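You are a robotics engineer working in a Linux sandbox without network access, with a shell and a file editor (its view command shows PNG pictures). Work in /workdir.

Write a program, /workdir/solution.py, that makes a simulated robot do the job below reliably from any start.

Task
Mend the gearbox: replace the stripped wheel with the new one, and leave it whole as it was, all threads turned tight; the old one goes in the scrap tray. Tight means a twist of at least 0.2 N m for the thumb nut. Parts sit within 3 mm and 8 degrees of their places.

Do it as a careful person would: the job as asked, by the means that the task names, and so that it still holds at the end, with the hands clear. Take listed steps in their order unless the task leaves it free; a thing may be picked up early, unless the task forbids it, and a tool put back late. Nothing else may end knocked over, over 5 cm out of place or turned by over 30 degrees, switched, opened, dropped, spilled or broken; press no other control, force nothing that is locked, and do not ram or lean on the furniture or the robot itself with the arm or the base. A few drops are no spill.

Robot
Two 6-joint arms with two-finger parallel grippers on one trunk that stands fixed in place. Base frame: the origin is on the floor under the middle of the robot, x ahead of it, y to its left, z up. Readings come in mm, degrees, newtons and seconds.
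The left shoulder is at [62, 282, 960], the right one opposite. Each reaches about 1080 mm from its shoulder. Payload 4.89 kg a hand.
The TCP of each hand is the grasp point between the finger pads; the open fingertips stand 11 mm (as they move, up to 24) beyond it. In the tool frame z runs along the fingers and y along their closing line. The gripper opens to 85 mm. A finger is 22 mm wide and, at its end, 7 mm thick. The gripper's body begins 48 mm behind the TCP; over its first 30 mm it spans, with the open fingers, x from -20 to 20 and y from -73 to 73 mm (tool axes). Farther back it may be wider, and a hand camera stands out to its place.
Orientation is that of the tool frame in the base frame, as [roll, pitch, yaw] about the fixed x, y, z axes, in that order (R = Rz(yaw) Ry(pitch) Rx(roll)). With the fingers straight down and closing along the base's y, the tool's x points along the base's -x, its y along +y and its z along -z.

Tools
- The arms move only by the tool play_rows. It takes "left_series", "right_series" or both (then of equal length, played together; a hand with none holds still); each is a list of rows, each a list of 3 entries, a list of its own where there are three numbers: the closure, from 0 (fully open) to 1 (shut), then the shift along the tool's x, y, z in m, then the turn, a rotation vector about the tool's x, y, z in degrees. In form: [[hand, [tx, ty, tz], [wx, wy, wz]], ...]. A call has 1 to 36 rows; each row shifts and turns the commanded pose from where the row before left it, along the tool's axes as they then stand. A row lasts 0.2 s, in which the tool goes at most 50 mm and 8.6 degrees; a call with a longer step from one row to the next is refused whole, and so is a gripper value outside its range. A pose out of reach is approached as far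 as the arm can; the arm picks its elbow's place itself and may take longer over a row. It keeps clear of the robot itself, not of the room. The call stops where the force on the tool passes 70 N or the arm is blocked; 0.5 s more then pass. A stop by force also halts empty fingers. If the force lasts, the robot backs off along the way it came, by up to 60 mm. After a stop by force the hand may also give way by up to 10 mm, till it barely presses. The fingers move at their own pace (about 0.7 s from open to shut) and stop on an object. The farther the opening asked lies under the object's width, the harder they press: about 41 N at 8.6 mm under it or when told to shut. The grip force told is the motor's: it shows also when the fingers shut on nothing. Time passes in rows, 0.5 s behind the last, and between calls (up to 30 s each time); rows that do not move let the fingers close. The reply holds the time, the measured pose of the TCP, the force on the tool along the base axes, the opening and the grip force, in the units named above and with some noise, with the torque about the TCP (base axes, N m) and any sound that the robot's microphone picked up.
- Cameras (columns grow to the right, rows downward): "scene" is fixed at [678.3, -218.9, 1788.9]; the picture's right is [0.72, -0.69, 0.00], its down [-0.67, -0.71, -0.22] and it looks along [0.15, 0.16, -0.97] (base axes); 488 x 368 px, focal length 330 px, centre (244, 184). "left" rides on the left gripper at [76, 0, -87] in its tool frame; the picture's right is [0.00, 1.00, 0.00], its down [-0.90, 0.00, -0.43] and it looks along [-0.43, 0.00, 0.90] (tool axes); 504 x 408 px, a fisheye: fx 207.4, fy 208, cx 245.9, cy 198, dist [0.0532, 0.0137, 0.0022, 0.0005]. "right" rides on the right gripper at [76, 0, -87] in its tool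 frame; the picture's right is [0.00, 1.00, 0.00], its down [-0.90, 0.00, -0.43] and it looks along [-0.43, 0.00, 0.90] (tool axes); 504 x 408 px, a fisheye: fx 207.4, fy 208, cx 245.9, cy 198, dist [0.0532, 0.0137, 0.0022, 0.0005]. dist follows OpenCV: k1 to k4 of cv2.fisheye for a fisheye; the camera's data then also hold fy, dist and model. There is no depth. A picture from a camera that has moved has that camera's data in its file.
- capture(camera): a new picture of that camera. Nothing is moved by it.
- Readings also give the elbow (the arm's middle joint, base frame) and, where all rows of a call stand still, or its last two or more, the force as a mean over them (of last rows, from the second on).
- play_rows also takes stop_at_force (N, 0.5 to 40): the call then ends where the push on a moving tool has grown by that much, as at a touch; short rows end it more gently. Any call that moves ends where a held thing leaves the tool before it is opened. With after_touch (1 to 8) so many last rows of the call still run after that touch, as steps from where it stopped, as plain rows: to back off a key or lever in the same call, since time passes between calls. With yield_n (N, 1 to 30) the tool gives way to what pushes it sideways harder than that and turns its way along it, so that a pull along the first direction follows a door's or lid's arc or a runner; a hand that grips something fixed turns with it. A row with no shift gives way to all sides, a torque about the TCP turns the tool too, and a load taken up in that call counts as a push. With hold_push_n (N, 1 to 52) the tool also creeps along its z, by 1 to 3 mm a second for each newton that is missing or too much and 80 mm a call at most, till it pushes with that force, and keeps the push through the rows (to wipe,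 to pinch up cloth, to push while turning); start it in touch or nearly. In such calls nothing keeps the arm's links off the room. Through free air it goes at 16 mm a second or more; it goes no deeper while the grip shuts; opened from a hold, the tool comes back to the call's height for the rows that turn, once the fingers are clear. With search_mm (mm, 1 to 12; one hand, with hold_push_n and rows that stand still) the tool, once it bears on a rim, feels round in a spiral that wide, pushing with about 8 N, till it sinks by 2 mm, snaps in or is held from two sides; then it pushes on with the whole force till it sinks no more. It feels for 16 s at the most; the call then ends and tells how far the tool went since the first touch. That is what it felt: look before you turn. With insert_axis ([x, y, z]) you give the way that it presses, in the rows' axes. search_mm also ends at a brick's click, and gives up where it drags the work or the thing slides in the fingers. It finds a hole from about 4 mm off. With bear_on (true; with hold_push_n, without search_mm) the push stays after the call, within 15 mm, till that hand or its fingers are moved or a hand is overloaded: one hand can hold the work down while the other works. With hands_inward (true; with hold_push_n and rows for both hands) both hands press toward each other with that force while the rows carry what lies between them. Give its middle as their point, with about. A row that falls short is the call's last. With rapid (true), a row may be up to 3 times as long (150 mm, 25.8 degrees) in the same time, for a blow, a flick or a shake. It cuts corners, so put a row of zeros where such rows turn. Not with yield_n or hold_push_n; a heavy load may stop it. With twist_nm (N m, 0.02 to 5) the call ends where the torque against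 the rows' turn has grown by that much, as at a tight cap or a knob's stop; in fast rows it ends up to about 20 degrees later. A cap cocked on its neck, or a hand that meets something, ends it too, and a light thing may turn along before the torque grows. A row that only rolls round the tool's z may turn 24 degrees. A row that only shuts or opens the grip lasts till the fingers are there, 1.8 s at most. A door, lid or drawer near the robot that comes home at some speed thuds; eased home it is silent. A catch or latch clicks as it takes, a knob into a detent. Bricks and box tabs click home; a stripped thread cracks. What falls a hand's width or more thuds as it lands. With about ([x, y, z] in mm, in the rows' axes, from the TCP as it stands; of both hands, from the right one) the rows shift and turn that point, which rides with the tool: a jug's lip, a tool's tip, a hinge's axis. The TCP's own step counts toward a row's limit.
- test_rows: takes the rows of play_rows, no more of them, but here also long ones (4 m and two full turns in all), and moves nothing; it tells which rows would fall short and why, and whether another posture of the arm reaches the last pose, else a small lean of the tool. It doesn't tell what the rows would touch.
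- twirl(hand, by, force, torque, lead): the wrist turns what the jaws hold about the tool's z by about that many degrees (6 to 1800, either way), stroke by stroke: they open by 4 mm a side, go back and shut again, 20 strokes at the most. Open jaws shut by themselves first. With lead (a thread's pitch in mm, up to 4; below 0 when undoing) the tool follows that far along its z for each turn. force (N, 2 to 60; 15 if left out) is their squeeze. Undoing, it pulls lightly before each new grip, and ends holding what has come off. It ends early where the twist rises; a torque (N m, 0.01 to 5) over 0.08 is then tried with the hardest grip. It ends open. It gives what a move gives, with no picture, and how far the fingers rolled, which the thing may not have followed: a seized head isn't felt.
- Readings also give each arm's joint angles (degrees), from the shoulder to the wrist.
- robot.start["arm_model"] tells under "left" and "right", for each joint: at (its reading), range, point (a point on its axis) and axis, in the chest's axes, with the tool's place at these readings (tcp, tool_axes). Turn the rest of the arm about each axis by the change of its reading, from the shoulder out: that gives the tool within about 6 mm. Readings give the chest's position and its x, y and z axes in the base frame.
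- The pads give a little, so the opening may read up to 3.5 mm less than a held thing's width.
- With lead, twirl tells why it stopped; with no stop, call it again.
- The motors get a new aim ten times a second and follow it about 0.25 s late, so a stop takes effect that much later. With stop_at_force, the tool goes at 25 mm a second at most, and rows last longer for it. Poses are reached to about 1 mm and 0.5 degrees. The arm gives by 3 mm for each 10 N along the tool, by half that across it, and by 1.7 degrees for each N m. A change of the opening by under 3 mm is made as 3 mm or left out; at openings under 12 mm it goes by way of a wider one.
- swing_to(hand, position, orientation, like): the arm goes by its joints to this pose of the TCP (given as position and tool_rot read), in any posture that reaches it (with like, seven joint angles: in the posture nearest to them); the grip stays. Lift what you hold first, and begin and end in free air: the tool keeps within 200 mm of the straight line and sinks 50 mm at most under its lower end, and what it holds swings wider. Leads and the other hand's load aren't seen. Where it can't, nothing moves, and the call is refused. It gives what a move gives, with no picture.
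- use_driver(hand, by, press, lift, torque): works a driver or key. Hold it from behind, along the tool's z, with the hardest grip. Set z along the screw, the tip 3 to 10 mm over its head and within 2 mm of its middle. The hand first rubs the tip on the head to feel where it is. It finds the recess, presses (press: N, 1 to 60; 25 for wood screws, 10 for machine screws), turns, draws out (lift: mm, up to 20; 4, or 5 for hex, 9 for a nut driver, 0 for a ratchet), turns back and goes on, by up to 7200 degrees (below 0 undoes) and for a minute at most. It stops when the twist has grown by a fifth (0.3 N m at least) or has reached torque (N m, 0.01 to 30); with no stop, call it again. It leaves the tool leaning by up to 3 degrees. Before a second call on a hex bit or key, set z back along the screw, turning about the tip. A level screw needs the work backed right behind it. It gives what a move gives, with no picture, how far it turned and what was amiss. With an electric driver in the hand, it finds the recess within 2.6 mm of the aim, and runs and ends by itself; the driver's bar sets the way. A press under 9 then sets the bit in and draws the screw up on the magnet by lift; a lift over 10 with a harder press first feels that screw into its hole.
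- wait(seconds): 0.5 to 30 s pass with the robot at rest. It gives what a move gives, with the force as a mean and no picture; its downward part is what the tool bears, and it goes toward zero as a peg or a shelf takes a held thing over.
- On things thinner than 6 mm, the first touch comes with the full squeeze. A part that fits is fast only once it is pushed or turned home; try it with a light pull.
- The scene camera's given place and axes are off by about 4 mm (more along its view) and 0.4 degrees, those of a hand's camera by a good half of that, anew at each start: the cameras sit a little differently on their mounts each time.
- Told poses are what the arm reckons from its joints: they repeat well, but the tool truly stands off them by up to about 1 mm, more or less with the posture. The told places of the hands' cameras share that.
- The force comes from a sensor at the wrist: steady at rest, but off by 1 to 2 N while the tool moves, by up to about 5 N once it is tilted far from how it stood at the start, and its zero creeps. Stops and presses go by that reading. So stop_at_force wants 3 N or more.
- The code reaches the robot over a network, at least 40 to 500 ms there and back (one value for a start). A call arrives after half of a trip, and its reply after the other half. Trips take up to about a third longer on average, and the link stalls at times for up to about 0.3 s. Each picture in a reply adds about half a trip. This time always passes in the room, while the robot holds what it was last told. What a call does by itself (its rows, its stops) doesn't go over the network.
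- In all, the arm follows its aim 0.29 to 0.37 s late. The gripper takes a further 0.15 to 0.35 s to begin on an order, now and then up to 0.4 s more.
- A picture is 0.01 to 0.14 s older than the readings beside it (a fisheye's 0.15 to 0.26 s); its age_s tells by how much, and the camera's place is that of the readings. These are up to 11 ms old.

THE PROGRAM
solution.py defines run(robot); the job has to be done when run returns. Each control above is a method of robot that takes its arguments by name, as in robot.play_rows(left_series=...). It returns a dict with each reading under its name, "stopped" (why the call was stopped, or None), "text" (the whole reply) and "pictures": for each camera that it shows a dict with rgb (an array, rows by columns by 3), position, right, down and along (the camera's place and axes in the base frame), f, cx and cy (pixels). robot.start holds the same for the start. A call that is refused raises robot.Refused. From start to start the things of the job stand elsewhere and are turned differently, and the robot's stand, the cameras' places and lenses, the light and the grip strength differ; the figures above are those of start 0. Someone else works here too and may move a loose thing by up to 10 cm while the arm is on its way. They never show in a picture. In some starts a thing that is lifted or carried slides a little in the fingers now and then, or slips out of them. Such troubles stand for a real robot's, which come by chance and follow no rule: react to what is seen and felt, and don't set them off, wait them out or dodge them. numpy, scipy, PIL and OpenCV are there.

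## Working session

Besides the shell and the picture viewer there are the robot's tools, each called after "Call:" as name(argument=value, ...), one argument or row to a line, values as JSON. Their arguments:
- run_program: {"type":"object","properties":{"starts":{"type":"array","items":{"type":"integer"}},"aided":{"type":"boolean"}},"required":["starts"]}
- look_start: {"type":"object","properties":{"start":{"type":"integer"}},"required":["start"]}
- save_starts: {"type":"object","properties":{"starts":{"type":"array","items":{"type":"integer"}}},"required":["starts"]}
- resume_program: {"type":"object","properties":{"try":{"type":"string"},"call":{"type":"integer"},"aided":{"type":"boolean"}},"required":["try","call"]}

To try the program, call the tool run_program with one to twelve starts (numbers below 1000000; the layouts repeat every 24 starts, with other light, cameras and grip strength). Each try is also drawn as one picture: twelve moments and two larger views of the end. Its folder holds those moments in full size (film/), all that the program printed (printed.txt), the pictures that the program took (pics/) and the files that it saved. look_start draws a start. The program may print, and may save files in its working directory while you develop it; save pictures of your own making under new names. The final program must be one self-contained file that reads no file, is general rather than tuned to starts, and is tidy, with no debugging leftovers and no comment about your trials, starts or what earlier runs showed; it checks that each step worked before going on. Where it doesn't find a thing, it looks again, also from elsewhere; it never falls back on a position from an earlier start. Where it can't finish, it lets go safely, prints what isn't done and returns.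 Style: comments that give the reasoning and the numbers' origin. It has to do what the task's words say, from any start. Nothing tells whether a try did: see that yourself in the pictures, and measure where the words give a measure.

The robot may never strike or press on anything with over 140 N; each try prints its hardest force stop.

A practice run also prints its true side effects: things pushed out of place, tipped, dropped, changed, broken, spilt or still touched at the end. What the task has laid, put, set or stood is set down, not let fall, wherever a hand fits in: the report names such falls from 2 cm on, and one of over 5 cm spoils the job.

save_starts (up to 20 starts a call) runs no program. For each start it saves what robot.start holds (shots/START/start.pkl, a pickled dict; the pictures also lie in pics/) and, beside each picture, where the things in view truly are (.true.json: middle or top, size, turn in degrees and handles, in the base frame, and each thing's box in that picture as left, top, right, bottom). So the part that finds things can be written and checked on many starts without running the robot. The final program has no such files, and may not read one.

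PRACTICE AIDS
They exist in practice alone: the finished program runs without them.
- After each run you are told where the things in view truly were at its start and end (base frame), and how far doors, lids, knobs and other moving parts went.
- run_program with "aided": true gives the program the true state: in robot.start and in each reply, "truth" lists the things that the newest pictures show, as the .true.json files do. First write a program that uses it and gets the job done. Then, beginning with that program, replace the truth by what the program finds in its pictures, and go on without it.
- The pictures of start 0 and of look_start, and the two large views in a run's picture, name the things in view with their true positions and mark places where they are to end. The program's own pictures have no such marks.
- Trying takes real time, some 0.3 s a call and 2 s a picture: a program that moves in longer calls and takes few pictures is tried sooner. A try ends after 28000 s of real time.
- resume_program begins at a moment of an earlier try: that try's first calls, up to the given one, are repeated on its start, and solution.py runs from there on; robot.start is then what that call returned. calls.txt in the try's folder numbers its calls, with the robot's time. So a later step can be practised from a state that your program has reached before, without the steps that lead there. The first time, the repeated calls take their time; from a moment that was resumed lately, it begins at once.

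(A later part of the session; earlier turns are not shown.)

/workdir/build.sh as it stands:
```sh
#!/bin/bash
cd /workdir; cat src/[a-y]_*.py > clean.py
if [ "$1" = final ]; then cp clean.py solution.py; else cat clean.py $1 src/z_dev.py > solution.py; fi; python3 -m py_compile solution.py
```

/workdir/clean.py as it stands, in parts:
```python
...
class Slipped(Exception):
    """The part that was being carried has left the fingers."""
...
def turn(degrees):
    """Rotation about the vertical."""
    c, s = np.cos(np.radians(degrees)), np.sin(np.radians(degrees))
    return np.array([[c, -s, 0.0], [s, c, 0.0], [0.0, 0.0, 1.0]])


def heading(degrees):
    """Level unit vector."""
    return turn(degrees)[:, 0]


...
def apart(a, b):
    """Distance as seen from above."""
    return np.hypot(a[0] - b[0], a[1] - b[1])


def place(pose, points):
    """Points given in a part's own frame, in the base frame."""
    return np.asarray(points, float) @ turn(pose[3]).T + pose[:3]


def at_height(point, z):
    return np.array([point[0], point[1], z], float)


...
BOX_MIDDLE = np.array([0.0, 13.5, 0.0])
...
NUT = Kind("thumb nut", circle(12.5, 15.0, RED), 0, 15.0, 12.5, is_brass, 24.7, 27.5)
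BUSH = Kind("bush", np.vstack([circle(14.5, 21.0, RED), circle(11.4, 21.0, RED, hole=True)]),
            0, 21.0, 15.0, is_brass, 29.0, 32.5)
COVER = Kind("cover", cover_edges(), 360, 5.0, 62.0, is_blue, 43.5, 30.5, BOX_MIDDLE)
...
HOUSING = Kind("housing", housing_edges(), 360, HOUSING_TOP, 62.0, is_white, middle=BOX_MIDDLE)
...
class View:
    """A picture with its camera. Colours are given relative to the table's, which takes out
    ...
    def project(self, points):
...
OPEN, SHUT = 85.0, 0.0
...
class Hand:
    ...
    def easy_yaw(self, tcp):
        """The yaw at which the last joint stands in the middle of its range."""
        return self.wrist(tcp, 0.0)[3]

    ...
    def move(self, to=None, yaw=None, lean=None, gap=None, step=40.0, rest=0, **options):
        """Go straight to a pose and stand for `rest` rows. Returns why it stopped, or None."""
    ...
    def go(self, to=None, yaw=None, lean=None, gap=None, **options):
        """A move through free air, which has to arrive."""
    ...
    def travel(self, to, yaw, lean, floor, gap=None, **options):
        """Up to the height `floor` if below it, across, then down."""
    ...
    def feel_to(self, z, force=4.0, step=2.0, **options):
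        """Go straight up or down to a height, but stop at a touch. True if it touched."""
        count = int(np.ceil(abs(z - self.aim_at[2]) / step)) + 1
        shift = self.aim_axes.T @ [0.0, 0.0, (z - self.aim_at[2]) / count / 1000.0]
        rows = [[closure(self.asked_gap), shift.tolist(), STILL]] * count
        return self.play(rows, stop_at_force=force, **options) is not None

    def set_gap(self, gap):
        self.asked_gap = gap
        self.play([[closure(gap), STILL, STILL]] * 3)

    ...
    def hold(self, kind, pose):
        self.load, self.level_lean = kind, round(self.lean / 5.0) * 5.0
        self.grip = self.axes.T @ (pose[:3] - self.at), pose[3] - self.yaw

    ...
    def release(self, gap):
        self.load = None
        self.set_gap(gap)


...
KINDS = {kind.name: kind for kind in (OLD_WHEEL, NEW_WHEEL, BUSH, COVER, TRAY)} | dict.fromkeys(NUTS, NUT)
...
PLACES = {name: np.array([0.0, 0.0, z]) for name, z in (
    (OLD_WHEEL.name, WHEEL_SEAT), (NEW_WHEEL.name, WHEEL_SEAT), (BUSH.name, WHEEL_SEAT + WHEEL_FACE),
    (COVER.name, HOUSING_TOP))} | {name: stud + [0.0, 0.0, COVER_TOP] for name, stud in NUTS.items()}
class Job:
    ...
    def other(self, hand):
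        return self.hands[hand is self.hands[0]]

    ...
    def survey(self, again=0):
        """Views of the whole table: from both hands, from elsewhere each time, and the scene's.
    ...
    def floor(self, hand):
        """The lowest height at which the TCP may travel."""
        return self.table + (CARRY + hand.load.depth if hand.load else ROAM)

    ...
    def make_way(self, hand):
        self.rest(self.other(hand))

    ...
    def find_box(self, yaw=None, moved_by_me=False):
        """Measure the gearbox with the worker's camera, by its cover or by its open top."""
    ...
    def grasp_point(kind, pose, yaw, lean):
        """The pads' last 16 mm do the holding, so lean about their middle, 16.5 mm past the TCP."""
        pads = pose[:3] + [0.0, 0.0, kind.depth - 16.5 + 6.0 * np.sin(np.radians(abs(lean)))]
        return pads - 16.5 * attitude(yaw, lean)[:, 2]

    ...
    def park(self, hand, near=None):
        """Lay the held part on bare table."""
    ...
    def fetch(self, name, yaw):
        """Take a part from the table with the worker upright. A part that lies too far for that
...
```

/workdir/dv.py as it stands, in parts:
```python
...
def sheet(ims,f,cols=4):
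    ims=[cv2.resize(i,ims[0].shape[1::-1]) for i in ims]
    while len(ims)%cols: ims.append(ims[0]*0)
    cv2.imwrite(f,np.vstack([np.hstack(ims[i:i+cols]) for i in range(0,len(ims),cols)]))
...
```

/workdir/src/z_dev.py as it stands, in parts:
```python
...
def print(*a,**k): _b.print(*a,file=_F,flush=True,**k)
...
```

```bash
cd /workdir && grep -n 'STEP\|park \|mount\|prepare' runs/020_start14/log.txt | cut -c1-130 | head -24; cat > exp_common.py <<'E'

import json as _json, random as _rnd
def TR(robot,hand):
    t=robot.capture(camera=hand.side).get('truth',[])+robot.capture(camera='scene').get('truth',[])
    return [x for x in t if 'centre' in x]
TN={'cover':'gear cover','bush':'bronze bush'}
def true_pose(x,kind):
    p=np.array([*x['centre'][:2],x['foot_top_z'][0],x['yaw']],float)
    if kind in (COVER,HOUSING): p[:3]-=turn(p[3])@BOX_MIDDLE
    return p
def setup(robot,side,mount,table):
    job=Job(robot); job.table=table; job.worker=job.hands[side=='right']; job.helper=job.other(job.worker); job.worker.mount=np.array(mount)
    job.survey(); T=[x for x in robot.capture(camera='scene')['truth'] if 'centre' in x]
    job.box=true_pose([x for x in T if x['name']=='gear housing'][0],HOUSING); job.box[2]=table; job.home=job.box.copy()
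    job.fitted=set()
    for name,kind in KINDS.items():
        c=[x for x in T if x['name']==TN.get(kind.name,kind.name)]
        if name in PLACES and any(apart(true_pose(x,kind),place(job.box,PLACES[name]))<4 for x in c): job.fitted.add(name)
    for name,kind in KINDS.items():
        c=[x for x in T if x['name']==TN.get(kind.name,kind.name) and x['foot_top_z'][0]<742 and apart(x['centre'],job.box)>30 and all(apart(true_pose(x,kind),p)>5 for p in job.lying.values())]
        if name not in job.fitted and c: job.lying[name]=true_pose(c[0],kind); job.lying[name][2]=table
    job.find_box(); print(job.fitted,job.lying)
    return job
E
cat > exp.py <<'E'
def drops(robot,job,names,n,seed):
    h=job.worker; R=_rnd.Random(seed); rec=[]
    for name in names:
        kind=KINDS[name]; tn=TN.get(kind.name,kind.name)
        try: job.fetch(name,lambda p:p[3] if kind is COVER else h.easy_yaw(p[:3]))
        except Exception as e: print('FAIL',repr(e)); continue
        for i in range(n):
            r=R.choice([3,10,20,30,40,50,60,70]); at=place(job.box,PLACES[name]*[1,1,0])+r*heading(R.uniform(0,360))
            if kind is NUT: at=place(job.box,BOX_MIDDLE)+r*heading(R.uniform(0,360))
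            h.travel(at_height(at,job.floor(h)+30),None,0.0,job.floor(h)+30); h.go(at_height(at,job.floor(h))); h.release(kind.width+20); h.go(at_height(h.at,job.table+135),gap=OPEN)
            job.make_way(h); V=[]
            for y in (-120,0,120):
                yaw=h.easy_yaw(at)+y; tcp=at_height(at,job.table+130)+45*heading(yaw)*(1 if y else -0.5)
                h.go(tcp,yaw,0.0,rest=2); p=robot.capture(camera=h.side); V.append(dict(pic=p['pictures'][h.side],at=h.at.copy(),axes=h.axes.copy(),gap=h.gap,mount=h.mount))
            T=[x for x in p['truth'] if 'centre' in x]+TR(robot,h)
            c=[x for x in T if x['name']==tn and not any(KINDS[m] is kind and apart(x['centre'],q)<3 for m,q in job.lying.items()) and not any(KINDS[m] is kind and apart(x['centre'],place(job.box,PLACES[m]))<3 and x['centre'][2]<786 for m in job.fitted)]
            if not c: print('DROP',name,r,'lost'); break
            x=c[0]; print('DROP',name,r,'->',np.array(x['centre'][:2])-at[:2],x['foot_top_z'],'tilt',x['tilt'])
            rec.append(dict(name=name,views=V,truth=x,all=T,box=job.box.copy(),fitted=set(job.fitted),lying=dict(job.lying),at=at,table=job.table))
            import pickle; pickle.dump(rec,open('drops.pkl','wb'))
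            ok=False
            for yaw in (0,90,45):
                x=([y for y in TR(robot,h) if y['name']==tn and apart(y['centre'],x['centre'])<30] or [x])[0]
                p=true_pose(x,kind); top={NUT:15,BUSH:21,COVER:19}.get(kind,47); p[2]=max(x['foot_top_z'][1]-top-(3 if x['tilt']>8 else 0),x['foot_top_z'][0])
                tcp=job.grasp_point(kind,p,0,0); yw=h.easy_yaw(tcp)+yaw
                h.travel(tcp+[0,0,25],yw,0.0,job.table+135,gap=kind.width+26)
                if h.feel_to(tcp[2]): h.move(h.at+[0,0,2])
                h.set_gap(SHUT)
                if abs(h.gap-kind.width)<3.5:
                    h.hold(kind,np.append(h.at-[0,0,kind.depth],p[3])); job.carried=name
                    try:
                        if h.feel_to(job.floor(h)+30,force=12): raise Slipped()
                        job.park(h); job.fetch(name,lambda p:p[3] if kind is COVER else h.easy_yaw(p[:3])); ok=True; break
                    except Exception as e: print('FAIL',repr(e)); h.load=None
                h.release(kind.width+26)
            if not ok: print('gave up',name); break
        if h.load: job.park(h)
        job.find_box(moved_by_me=True)
def run(robot):
    job=setup(robot,'left',MOUNT,TAB); drops(robot,job,NAMES,N,SEED)
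E
cat > mkexp.sh <<'E'
#!/bin/bash
# mkexp.sh RUN 'extra python' [exp file]
cd /workdir; m=$(grep -o 'mount \[[^]]*\]' runs/$1/log.txt | head -1 | sed 's/mount \[//;s/\]//' | xargs | tr ' ' ','); t=$(grep -o 'table [0-9.]*' runs/$1/log.txt | head -1 | cut -d' ' -f2); w=$(grep -o 'worker [a-z]*' runs/$1/log.txt | head -1 | cut -d' ' -f2)
(cat exp_common.py; echo "MOUNT=[$m]; TAB=$t; SIDE='$w'; $2"; cat ${3:-exp.py}) > exp_all.py; ./build.sh exp_all.py
E
chmod +x mkexp.sh; sed -i "s/setup(robot,'left'/setup(robot,SIDE/" exp.py; ./mkexp.sh 020_start14 "NAMES=['thumb nut 1','thumb nut 2']; N=8; SEED=1"
```

```text
1:STEP prepare ()
12:   mount [-0.4   0.75 -3.1  -0.05 -0.19 -0.03] [784.54  63.86 771.49 -98.13] 0.13580366290327373
13:  prepare 43 #30 worker left table 739.5 {'new wheel': array([907.5 , 180.  , 739.49,   0.  ]), 'scrap tray': array([ 755.  , -
14:STEP undo_nut ('thumb nut 1',)
34:  park 153 #80 thumb nut 1 [724.52 -39.95 739.49 -24.1 ]
35:STEP undo_nut ('thumb nut 2',)
55:  park 261 #130 thumb nut 2 [910.58 266.02 739.49  -0.1 ]
56:STEP undo_nut ('thumb nut 3',)
76:  park 372 #183 thumb nut 3 [879.9  320.5  739.49   0.  ]
77:STEP take_off ('cover',)
88:  park 398 #199 cover [772.11 236.72 739.49 -98.39]
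89:STEP take_off ('bush',)
100:  park 425 #216 bush [826.27 350.18 739.49 -98.53]
101:STEP scrap_old_wheel ()
114:STEP install ('new wheel', 24.0, 15.0)
129:STEP install ('bush', 23.4)
144:STEP install ('cover', 18.0)
159:STEP run_down_nut ('thumb nut 1',)
181:STEP run_down_nut ('thumb nut 2',)
203:STEP run_down_nut ('thumb nut 3',)
225:STEP tighten_nut ('thumb nut 1',)
234:STEP tighten_nut ('thumb nut 2',)
242:STEP tighten_nut ('thumb nut 3',)
250:STEP put_box_back ()
```

Call:
resume_program(
  try="runs/020_start14",
  call=130,
  aided=true,
)

```text
start 14: the program ran to its end; ended at 495 s after 169 calls; force stops 0; side effects: gear case is still touched; picture: runs/023_start14/film.png
truly, at the start (base frame, mm): gear housing middle [798.0, 62.0, 765.0], turned -98.0 degrees; worm shaft middle [820.0, 29.0, 758.0], turned -98.0 degrees; new wheel middle [908.0, 180.0, 763.0], turned -75.0 degrees; bronze bush middle [784.0, 64.0, 777.0], turned -98.0 degrees; gear cover middle [798.0, 62.0, 781.0], turned -98.0 degrees; thumb nut middle [755.0, 112.0, 784.0], turned -98.0 degrees; thumb nut middle [743.0, 25.0, 784.0], turned -98.0 degrees; thumb nut middle [847.0, 55.0, 784.0], turned -98.0 degrees; stripped wheel middle [784.0, 64.0, 766.0], turned -98.0 degrees; scrap tray top [747.0, -177.0, 744.0], turned -90.0 degrees; scrap tray middle [747.0, -177.0, 755.0], turned -90.0 degrees
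truly, at the end (base frame, mm): gear housing middle [798.0, 62.0, 765.0], turned -98.0 degrees; worm shaft middle [820.0, 29.0, 758.0], turned -98.0 degrees; new wheel middle [908.0, 180.0, 763.0], turned -75.0 degrees; gear cover middle [798.0, 62.0, 781.0], turned -98.0 degrees; thumb nut middle [720.0, 40.0, 752.0], turned 161.0 degrees; thumb nut middle [847.0, 55.0, 784.0], turned -98.0 degrees; scrap tray top [747.0, -177.0, 744.0], turned -90.0 degrees; scrap tray middle [747.0, -177.0, 755.0], turned -90.0 degrees; leaflet middle [1136.0, -68.0, 873.0], turned -88.0 degrees
```

```bash
cd /workdir && grep 'DROP\|FAIL\|gave\|CRASH\|Error' runs/023_start14/log.txt | cut -c1-200; ./mkexp.sh 020_start14 "NAMES=['cover','bush']; N=8; SEED=2"
```

```text
DROP thumb nut 1 20 -> [ 5.43 -0.25] [771.0, 806.0] tilt 53
FAIL Slipped('thumb nut')
gave up thumb nut 1
DROP thumb nut 2 10 -> [ -57.82 -115.51] [740.0, 755.0] tilt 0
DROP thumb nut 2 70 -> [-32.9  -67.26] [736.0, 769.0] tilt 90
CRASH 494.9 166 Traceback (most recent call last):
```

Call:
resume_program(
  try="runs/020_start14",
  call=216,
  aided=true,
)

```text
start 14: the program ran to its end; ended at 1108 s after 467 calls; force stops 0; side effects: none; picture: runs/024_start14/film.png
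truly, at the start (base frame, mm): gear housing middle [798.0, 62.0, 765.0], turned -98.0 degrees; worm shaft middle [820.0, 29.0, 758.0], turned -98.0 degrees; new wheel middle [908.0, 180.0, 763.0], turned -75.0 degrees; bronze bush middle [784.0, 64.0, 777.0], turned -98.0 degrees; gear cover middle [798.0, 62.0, 781.0], turned -98.0 degrees; thumb nut middle [755.0, 112.0, 784.0], turned -98.0 degrees; thumb nut middle [743.0, 25.0, 784.0], turned -98.0 degrees; thumb nut middle [847.0, 55.0, 784.0], turned -98.0 degrees; stripped wheel middle [784.0, 64.0, 766.0], turned -98.0 degrees; scrap tray top [747.0, -177.0, 744.0], turned -90.0 degrees; scrap tray middle [747.0, -177.0, 755.0], turned -90.0 degrees
truly, at the end (base frame, mm): gear housing middle [803.0, 67.0, 765.0], turned -103.0 degrees; worm shaft middle [823.0, 33.0, 758.0], turned -103.0 degrees; new wheel middle [908.0, 180.0, 763.0], turned -75.0 degrees; bronze bush middle [783.0, 179.0, 755.0], turned 89.0 degrees; gear cover middle [844.0, -47.0, 768.0], turned -92.0 degrees; thumb nut middle [724.0, -40.0, 747.0], turned 43.0 degrees; thumb nut middle [910.0, 266.0, 747.0], turned 65.0 degrees; thumb nut middle [880.0, 320.0, 747.0], turned 65.0 degrees; stripped wheel middle [790.0, 70.0, 766.0], turned -101.0 degrees; scrap tray top [747.0, -177.0, 744.0], turned -90.0 degrees; scrap tray middle [747.0, -177.0, 755.0], turned -90.0 degrees; leaflet middle [1136.0, -68.0, 873.0], turned -88.0 degrees; shaft rest middle [1115.0, 410.0, 749.0], turned -90.0 degrees
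```

```bash
cd /workdir && grep 'DROP\|FAIL\|gave\|CRASH\|Error' runs/024_start14/log.txt | cut -c1-200; grep wheel_in runs/020_start14/log.txt
```

```text
DROP cover 3 -> [13.05 -1.57] [790.0, 809.0] tilt 0
DROP cover 50 -> [12.98 -4.98] [760.0, 815.0] tilt 18
gave up cover
DROP bush 40 -> [0.17 0.13] [772.0, 793.0] tilt 0
DROP bush 30 -> [2.27 1.78] [765.0, 797.0] tilt 17
DROP bush 20 -> [20.77  5.16] [761.0, 796.0] tilt 154
DROP bush 60 -> [  0.92 -21.25] [772.0, 804.0] tilt 164
DROP bush 50 -> [ 0.86 -0.17] [772.0, 793.0] tilt 180
DROP bush 70 -> [-0.23  0.04] [740.0, 761.0] tilt 180
DROP bush 3 -> [ -4.3 -13.7] [764.0, 803.0] tilt 108
FAIL Slipped('bush')
gave up bush
  wheel_in_tray 466 #242 True
```

```bash
cd /workdir && cat > dr.py <<'E'
from dv import *
import pickle,glob
def load(pat='runs/0*/drops.pkl'):
    R=[]
    for f in sorted(glob.glob(pat)):
        for r in pickle.load(open(f,'rb')):
            r['V']=[View(v['pic'],r['table'],types.SimpleNamespace(**v)) for v in r['views']]; R.append(r)
    return R
def crop(v,p,half=45,size=200):
    u,w=v.project(np.array(p,float)); k=size/2/half; M=np.array([[k,0,size/2-k*u],[0,k,size/2-k*w]])
    return cv2.warpAffine(v.lens['rgb'][:,:,::-1],M,(size,size),flags=cv2.INTER_CUBIC),M
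if __name__=='__main__':
    sheet([crop(v,r['truth']['centre'],90 if r['name']=='cover' else 45)[0] for r in load() for v in r['V']],'v.png',9)
E
python3 dr.py; ./mkexp.sh 020_start14 "NAMES=['new wheel']; N=10; SEED=3"
```

```text
(no output)
```

View /workdir/v.png

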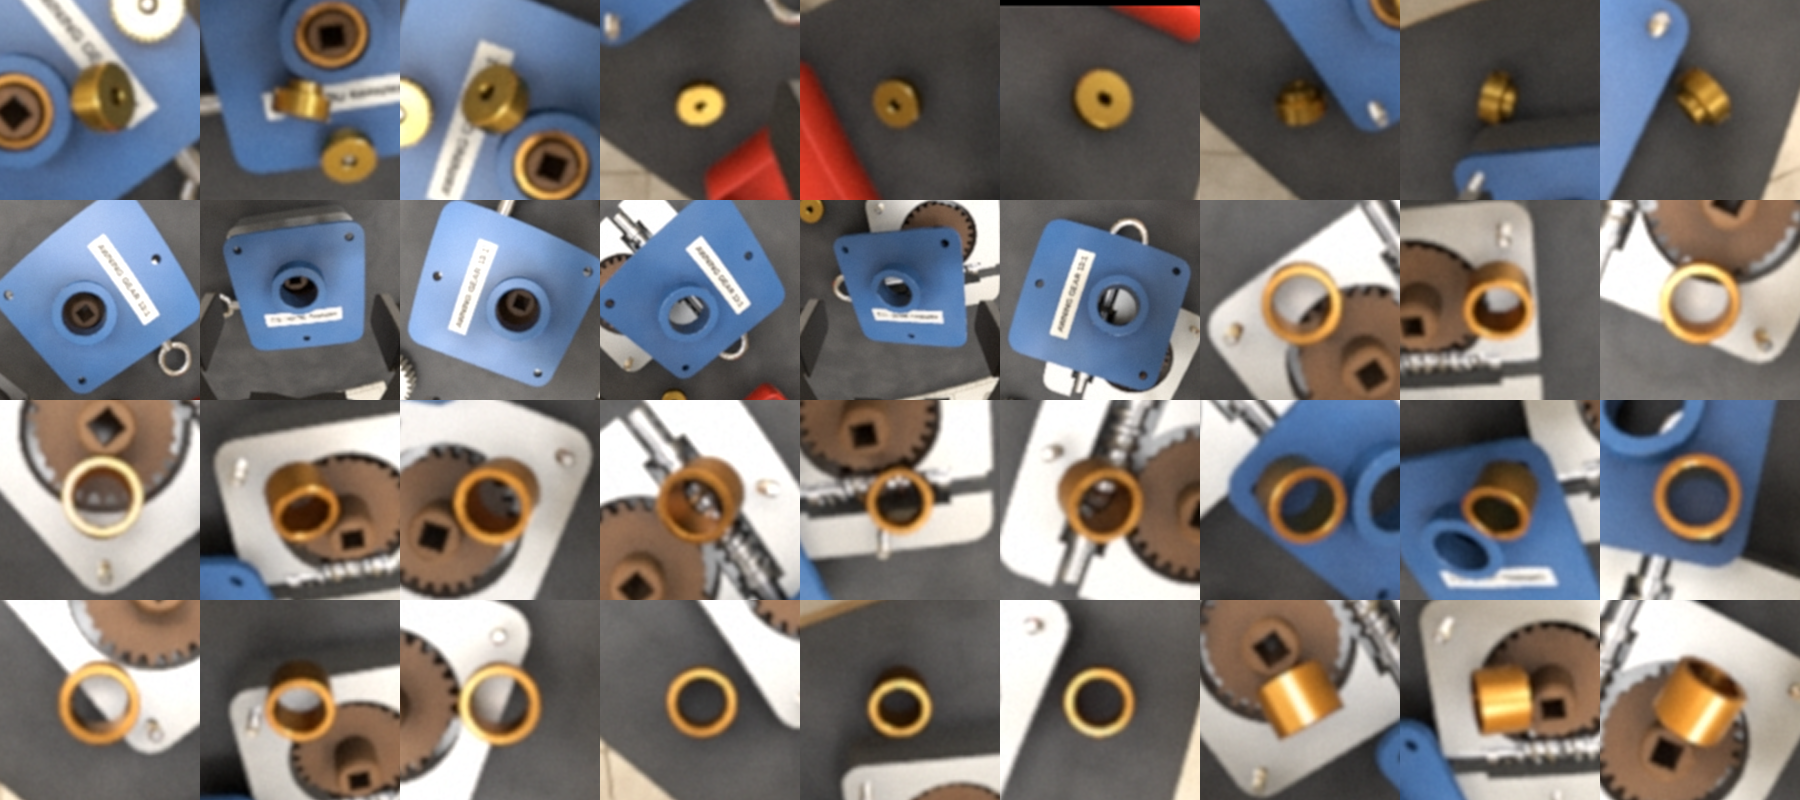

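Call:
resume_program(
  try="runs/020_start14",
  call=242,
  aided=true,
)

```text
start 14: the program ran to its end; ended at 619 s after 109 calls; force stops 0; side effects: none; picture: runs/025_start14/film.png
truly, at the start (base frame, mm): gear housing middle [798.0, 62.0, 765.0], turned -98.0 degrees; worm shaft middle [820.0, 29.0, 758.0], turned -98.0 degrees; new wheel middle [908.0, 180.0, 763.0], turned -75.0 degrees; bronze bush middle [784.0, 64.0, 777.0], turned -98.0 degrees; gear cover middle [798.0, 62.0, 781.0], turned -98.0 degrees; thumb nut middle [755.0, 112.0, 784.0], turned -98.0 degrees; thumb nut middle [743.0, 25.0, 784.0], turned -98.0 degrees; thumb nut middle [847.0, 55.0, 784.0], turned -98.0 degrees; stripped wheel middle [784.0, 64.0, 766.0], turned -98.0 degrees; scrap tray top [747.0, -177.0, 744.0], turned -90.0 degrees; scrap tray middle [747.0, -177.0, 755.0], turned -90.0 degrees
truly, at the end (base frame, mm): gear housing middle [793.0, 72.0, 765.0], turned -100.0 degrees; worm shaft middle [815.0, 39.0, 758.0], turned -100.0 degrees; new wheel middle [780.0, 75.0, 770.0], turned 132.0 degrees; bronze bush middle [827.0, 349.0, 750.0], turned -98.0 degrees; gear cover middle [785.0, 234.0, 750.0], turned -98.0 degrees; thumb nut middle [724.0, -40.0, 747.0], turned 43.0 degrees; thumb nut middle [910.0, 266.0, 747.0], turned 65.0 degrees; thumb nut middle [880.0, 320.0, 747.0], turned 65.0 degrees; stripped wheel middle [745.0, -175.0, 767.0], turned -114.0 degrees; scrap tray top [747.0, -177.0, 744.0], turned -90.0 degrees; scrap tray middle [747.0, -177.0, 755.0], turned -90.0 degrees; leaflet middle [1136.0, -68.0, 873.0], turned -88.0 degrees; shaft rest middle [1115.0, 410.0, 749.0], turned -90.0 degrees
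```

```bash
cd /workdir && grep 'DROP\|FAIL\|gave\|CRASH\|Error' runs/025_start14/log.txt | cut -c1-200
```

```text
DROP new wheel 30 -> [24.67 15.59] [742.0, 789.0] tilt 0
DROP new wheel 20 -> [ 19.3  -23.48] [726.0, 816.0] tilt 132
gave up new wheel
```

```bash
cd /workdir && cat > t6.py <<'E'
from dr import *
R=load()
ims=[crop(v,r['truth']['centre'],65,330)[0] for r in R if r['name']=='new wheel' for v in r['V']]
ims+=[crop(v,R[2]['truth']['centre'],22,330)[0] for v in R[2]['V'][:2]]
sheet(ims,'v.png',4)
print(R[-1]['truth'],R[2]['truth'])
E
python3 t6.py
```

```text
{'name': 'new wheel', 'centre': [790.0, 55.0, 771.0], 'size': [62.0, 62.0, 47.0], 'yaw': 149.0, 'tilt': 132, 'foot_top_z': [726.0, 816.0]} {'name': 'thumb nut', 'centre': [714.0, 43.0, 753.0], 'size': [25.0, 25.0, 15.0], 'yaw': 148.0, 'tilt': 90, 'foot_top_z': [736.0, 769.0]}
```

View /workdir/v.png

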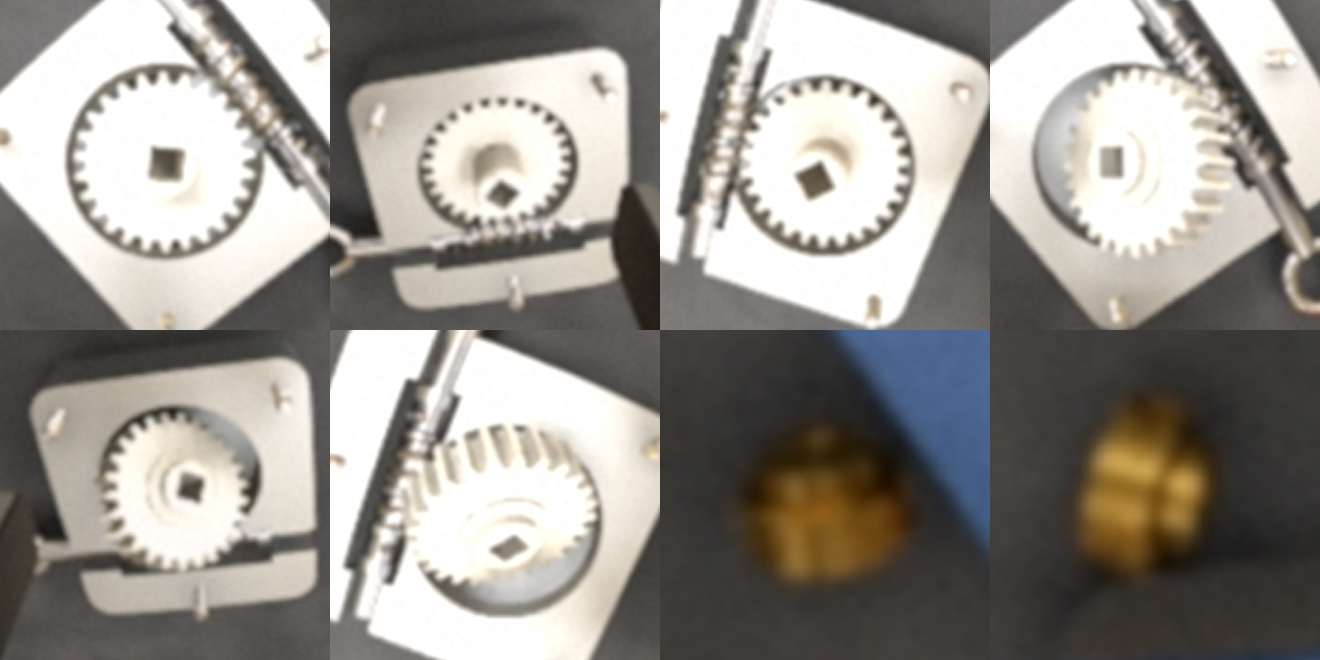

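```bash
cd /workdir && wc -l src/*.py && cat src/a_head.py src/b_shapes.py
```

```text
   63 src/a_head.py
  150 src/b_shapes.py
  266 src/c_vision.py
  255 src/d_hand.py
  926 src/e_job.py
   79 src/z_dev.py
 1739 total
"""Replace the stripped wheel of the awning gearbox.

The leaflet on the table builds the box as: housing, worm, wheel, bronze bush, cover, three
thumb nuts. One hand (the worker) undoes that down to the wheel and builds it up again; the
other (the helper) steadies the loose housing while a nut is broken free or tightened, and
carries a wheel where the worker does not reach.

Units are mm, degrees, N and N m. A pose of a part is (x, y, z of its underside, yaw).
"""
import itertools

import cv2
import numpy as np
from scipy import ndimage
from scipy.optimize import least_squares
from scipy.spatial.transform import Rotation


class Unfinished(Exception):
    """A step cannot be done; the text says which."""


class Slipped(Exception):
    """The part that was being carried has left the fingers."""


class Missed(Exception):
    """The fingers did not find a part where it was seen."""


def turn(degrees):
    """Rotation about the vertical."""
    c, s = np.cos(np.radians(degrees)), np.sin(np.radians(degrees))
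    return np.array([[c, -s, 0.0], [s, c, 0.0], [0.0, 0.0, 1.0]])


def heading(degrees):
    """Level unit vector."""
    return turn(degrees)[:, 0]


def bearing(vector):
    return np.degrees(np.arctan2(vector[1], vector[0]))


def wrap(degrees, period=360.0):
    return (degrees + period / 2) % period - period / 2


def apart(a, b):
    """Distance as seen from above."""
    return np.hypot(a[0] - b[0], a[1] - b[1])


def place(pose, points):
    """Points given in a part's own frame, in the base frame."""
    return np.asarray(points, float) @ turn(pose[3]).T + pose[:3]


def at_height(point, z):
    return np.array([point[0], point[1], z], float)


# ---------------------------------------------------------------------------------------------
# The parts. Sizes are measured in close pictures and by the opening of the gripping fingers.
# The gearbox's frame has its origin on the wheel's axis, the worm on its +y side and the
# worm's eye on its +x side.
# ---------------------------------------------------------------------------------------------

TABLE = 740.0           # a common bench height; only the first looks rest on it, then it is felt
HOUSING_TOP = 32.0      # the cover lies here
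COVER_TOP = 37.0        # the nuts bear here
BOX_TOP = 52.0          # the nuts' tops, the highest thing on the table but the leaflet
STUD_TOP = 50.0
WHEEL_SEAT = 2.4        # the wheel's stub stands in a bore in the pocket's floor
WHEEL_FACE = 23.6       # top of the toothed disc over the stub's end; the bush lies on it
WHEEL_TOP = 47.0
TEETH = 26
TRAY_FLOOR, TRAY_TOP, TRAY_HALF = 4.0, 30.0, (75.0, 60.0)
STUDS = np.array([[-44.0, -36.0, 0.0], [44.0, -36.0, 0.0], [0.0, 63.0, 0.0]])
BOX_MIDDLE = np.array([0.0, 13.5, 0.0])
BOX_HALF = np.array([56.0, 61.5])
EYE = np.array([95.0, 40.0, 0.0])
PITCH = 1.0             # M6

# Mixes of red, green and blue, each being 1 on the bare table, that fall across an edge.
BRIGHT, RED, BLUE = (0.33, 0.33, 0.33), (1.0, 0.0, 0.0), (-0.3, 0.0, 1.0)
WARM, SCARLET = (1.5, 0.0, -1.5), (0.7, -0.7, 0.0)


def edge(points, normals, z, mix):
    """Rows of an edge model: point, level normal toward the darker side, colour mix."""
    n = len(points)
    return np.column_stack([points, np.full(n, z), normals, np.zeros(n), np.tile(mix, (n, 1))])


def circle(radius, z, mix, count=40, centre=(0.0, 0.0), hole=False):
    a = np.arange(count) * 2 * np.pi / count
    out = np.column_stack([np.cos(a), np.sin(a)])
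    return edge(radius * out + centre[:2], -out if hole else out, z, mix)


def rectangle(half, z, mix, centre=(0.0, 0.0), corner=1.5, step=4.0, hole=False):
    """The four straight sides, without the corners."""
    sides = []
    for axis, sign in itertools.product((0, 1), (-1.0, 1.0)):
        length = half[1 - axis] - corner
        along = np.linspace(-length, length, int(2 * length / step) + 2)
        points, normals = np.zeros((len(along), 2)), np.zeros((len(along), 2))
        points[:, axis], points[:, 1 - axis] = sign * half[axis], along
        normals[:, axis] = -sign if hole else sign
        sides.append(edge(points + centre[:2], normals, z, mix))
    return np.vstack(sides)


def cover_edges():
    outline = rectangle(BOX_HALF, 5.0, BLUE, BOX_MIDDLE, corner=14.0)
    # Seen at a slant, the nuts hide the outline beside them.
    to_stud = np.linalg.norm(outline[:, None, :2] - STUDS[:, :2], axis=2).min(axis=1)
    label = rectangle((35.0, 7.2), 5.0, RED, (0.0, 36.2))
    return np.vstack([outline[to_stud > 20.0], label])


def housing_edges():
    outline = rectangle(BOX_HALF, HOUSING_TOP, BRIGHT, BOX_MIDDLE, corner=14.0)
    pocket = circle(34.0, HOUSING_TOP, BRIGHT, 56, hole=True)
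    slot = rectangle((35.5, 10.0), HOUSING_TOP, BRIGHT, (0.0, 40.4), hole=True)
    # The worm's slot cuts the outline and the pocket; only its far side is a clean edge.
    return np.vstack([outline[abs(outline[:, 1] - 41.0) > 10.0], pocket[pocket[:, 1] < 24.0],
                      slot[slot[:, 4] < 0]])


def wheel_edges(mix):
    """Tips, roots and flanks of the teeth, one of them on the x axis, and the square hole."""
    tooth = edge([[32.0, 0.0], [29.9, 1.6], [29.9, -1.6], [27.6, 3.35]],
                 [[1.0, 0.0], [0.35, 0.94], [0.35, -0.94], [0.99, 0.12]], WHEEL_FACE, mix)
    turns = [turn(k * 360.0 / TEETH).T for k in range(TEETH)]
    teeth = [np.hstack([tooth[:, :3] @ t, tooth[:, 3:6] @ t, tooth[:, 6:]]) for t in turns]
    return np.vstack(teeth + [rectangle((5.2, 5.2), WHEEL_TOP, mix, step=0.7, hole=True)])


class Kind:
    """What is known of a kind of thing.

    edges: its edge model; symmetry: the turn after which it looks the same (0 if round);
    face: height of the face that shows most; radius, middle: the disc that this face fills;
    colour: which pixels can belong to it; width: between the pads when held;
    depth: from the TCP down to its underside when held; agreement: the share of its edges that
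    must be found; stand_off: how much higher than usual to look at it from; twins: turns after
    which it looks nearly the same.
    """

    def __init__(self, name, edges, symmetry, face, radius, colour, width=None, depth=None,
                 middle=(0.0, 0.0, 0.0), agreement=0.6, stand_off=0.0, twins=(0.0,)):
        self.name, self.edges, self.symmetry = name, edges, symmetry
        self.face, self.radius, self.colour = face, radius, colour
        self.width, self.depth, self.middle = width, depth, np.array(middle)
        self.agreement, self.stand_off, self.twins = agreement, stand_off, twins
        # Bare table wanted round its middle: the opened fingers span 42 mm either way at the
        # height of the housing, and corners reach 1.3 times the radius.
        self.room = max(45.0, 1.3 * radius + 12.0)


def lightness(c):
    return c.mean(axis=-1)


def warmth(c):
    """Red against blue: -0.4 on the cover, 0 on the table, 0.3 and more on brass."""
    return (c[..., 0] - c[..., 2]) / (c[..., 0] + c[..., 2] + 0.1)


def is_table(c):
    """The hand's shadow halves the table's brightness; its sheen adds up to a half."""
    return (abs(warmth(c)) < 0.1) & (lightness(c) > 0.42) & (lightness(c) < 1.5)


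def is_blue(c):
    return (warmth(c) < -0.12) & (c[..., 2] > 0.9)


def is_red(c):
    return (c[..., 0] > 2.2 * c[..., 1]) & (c[..., 0] > 0.9)


def is_white(c):
    return (lightness(c) > 1.55) & (abs(warmth(c)) < 0.15)


def is_brown(c):
    return (warmth(c) > 0.17) & ~is_red(c) & (c[..., 0] > 0.6)


def is_brass(c):
    """Brass and bronze glare white where they mirror the lamp."""
    return is_brown(c) | is_white(c)


# The depths put the fingertips, 23 to 24.5 mm past the TCP, 2 to 3 mm over what lies under the
# gripped part: the cover under a nut or the boss, the housing's top beside the bush or the hub.
NUT = Kind("thumb nut", circle(12.5, 15.0, RED), 0, 15.0, 12.5, is_brass, 24.7, 27.5)
BUSH = Kind("bush", np.vstack([circle(14.5, 21.0, RED), circle(11.4, 21.0, RED, hole=True)]),
            0, 21.0, 15.0, is_brass, 29.0, 32.5)
COVER = Kind("cover", cover_edges(), 360, 5.0, 62.0, is_blue, 43.5, 30.5, BOX_MIDDLE)
NEW_WHEEL = Kind("new wheel", wheel_edges(BRIGHT), 180, WHEEL_FACE, 29.0, is_white, 22.0, 55.0,
                 twins=np.arange(TEETH // 2) * 360.0 / TEETH)
OLD_WHEEL = Kind("stripped wheel", wheel_edges(WARM), 180, WHEEL_FACE, 29.0, is_brown, 22.0, 55.0,
                 agreement=0.35)
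HOUSING = Kind("housing", housing_edges(), 360, HOUSING_TOP, 62.0, is_white, middle=BOX_MIDDLE)
TRAY = Kind("scrap tray", rectangle(TRAY_HALF, TRAY_TOP, SCARLET, corner=14.0, step=6.0),
            180, 20.0, 70.0, is_red, agreement=0.35, stand_off=70.0)
```

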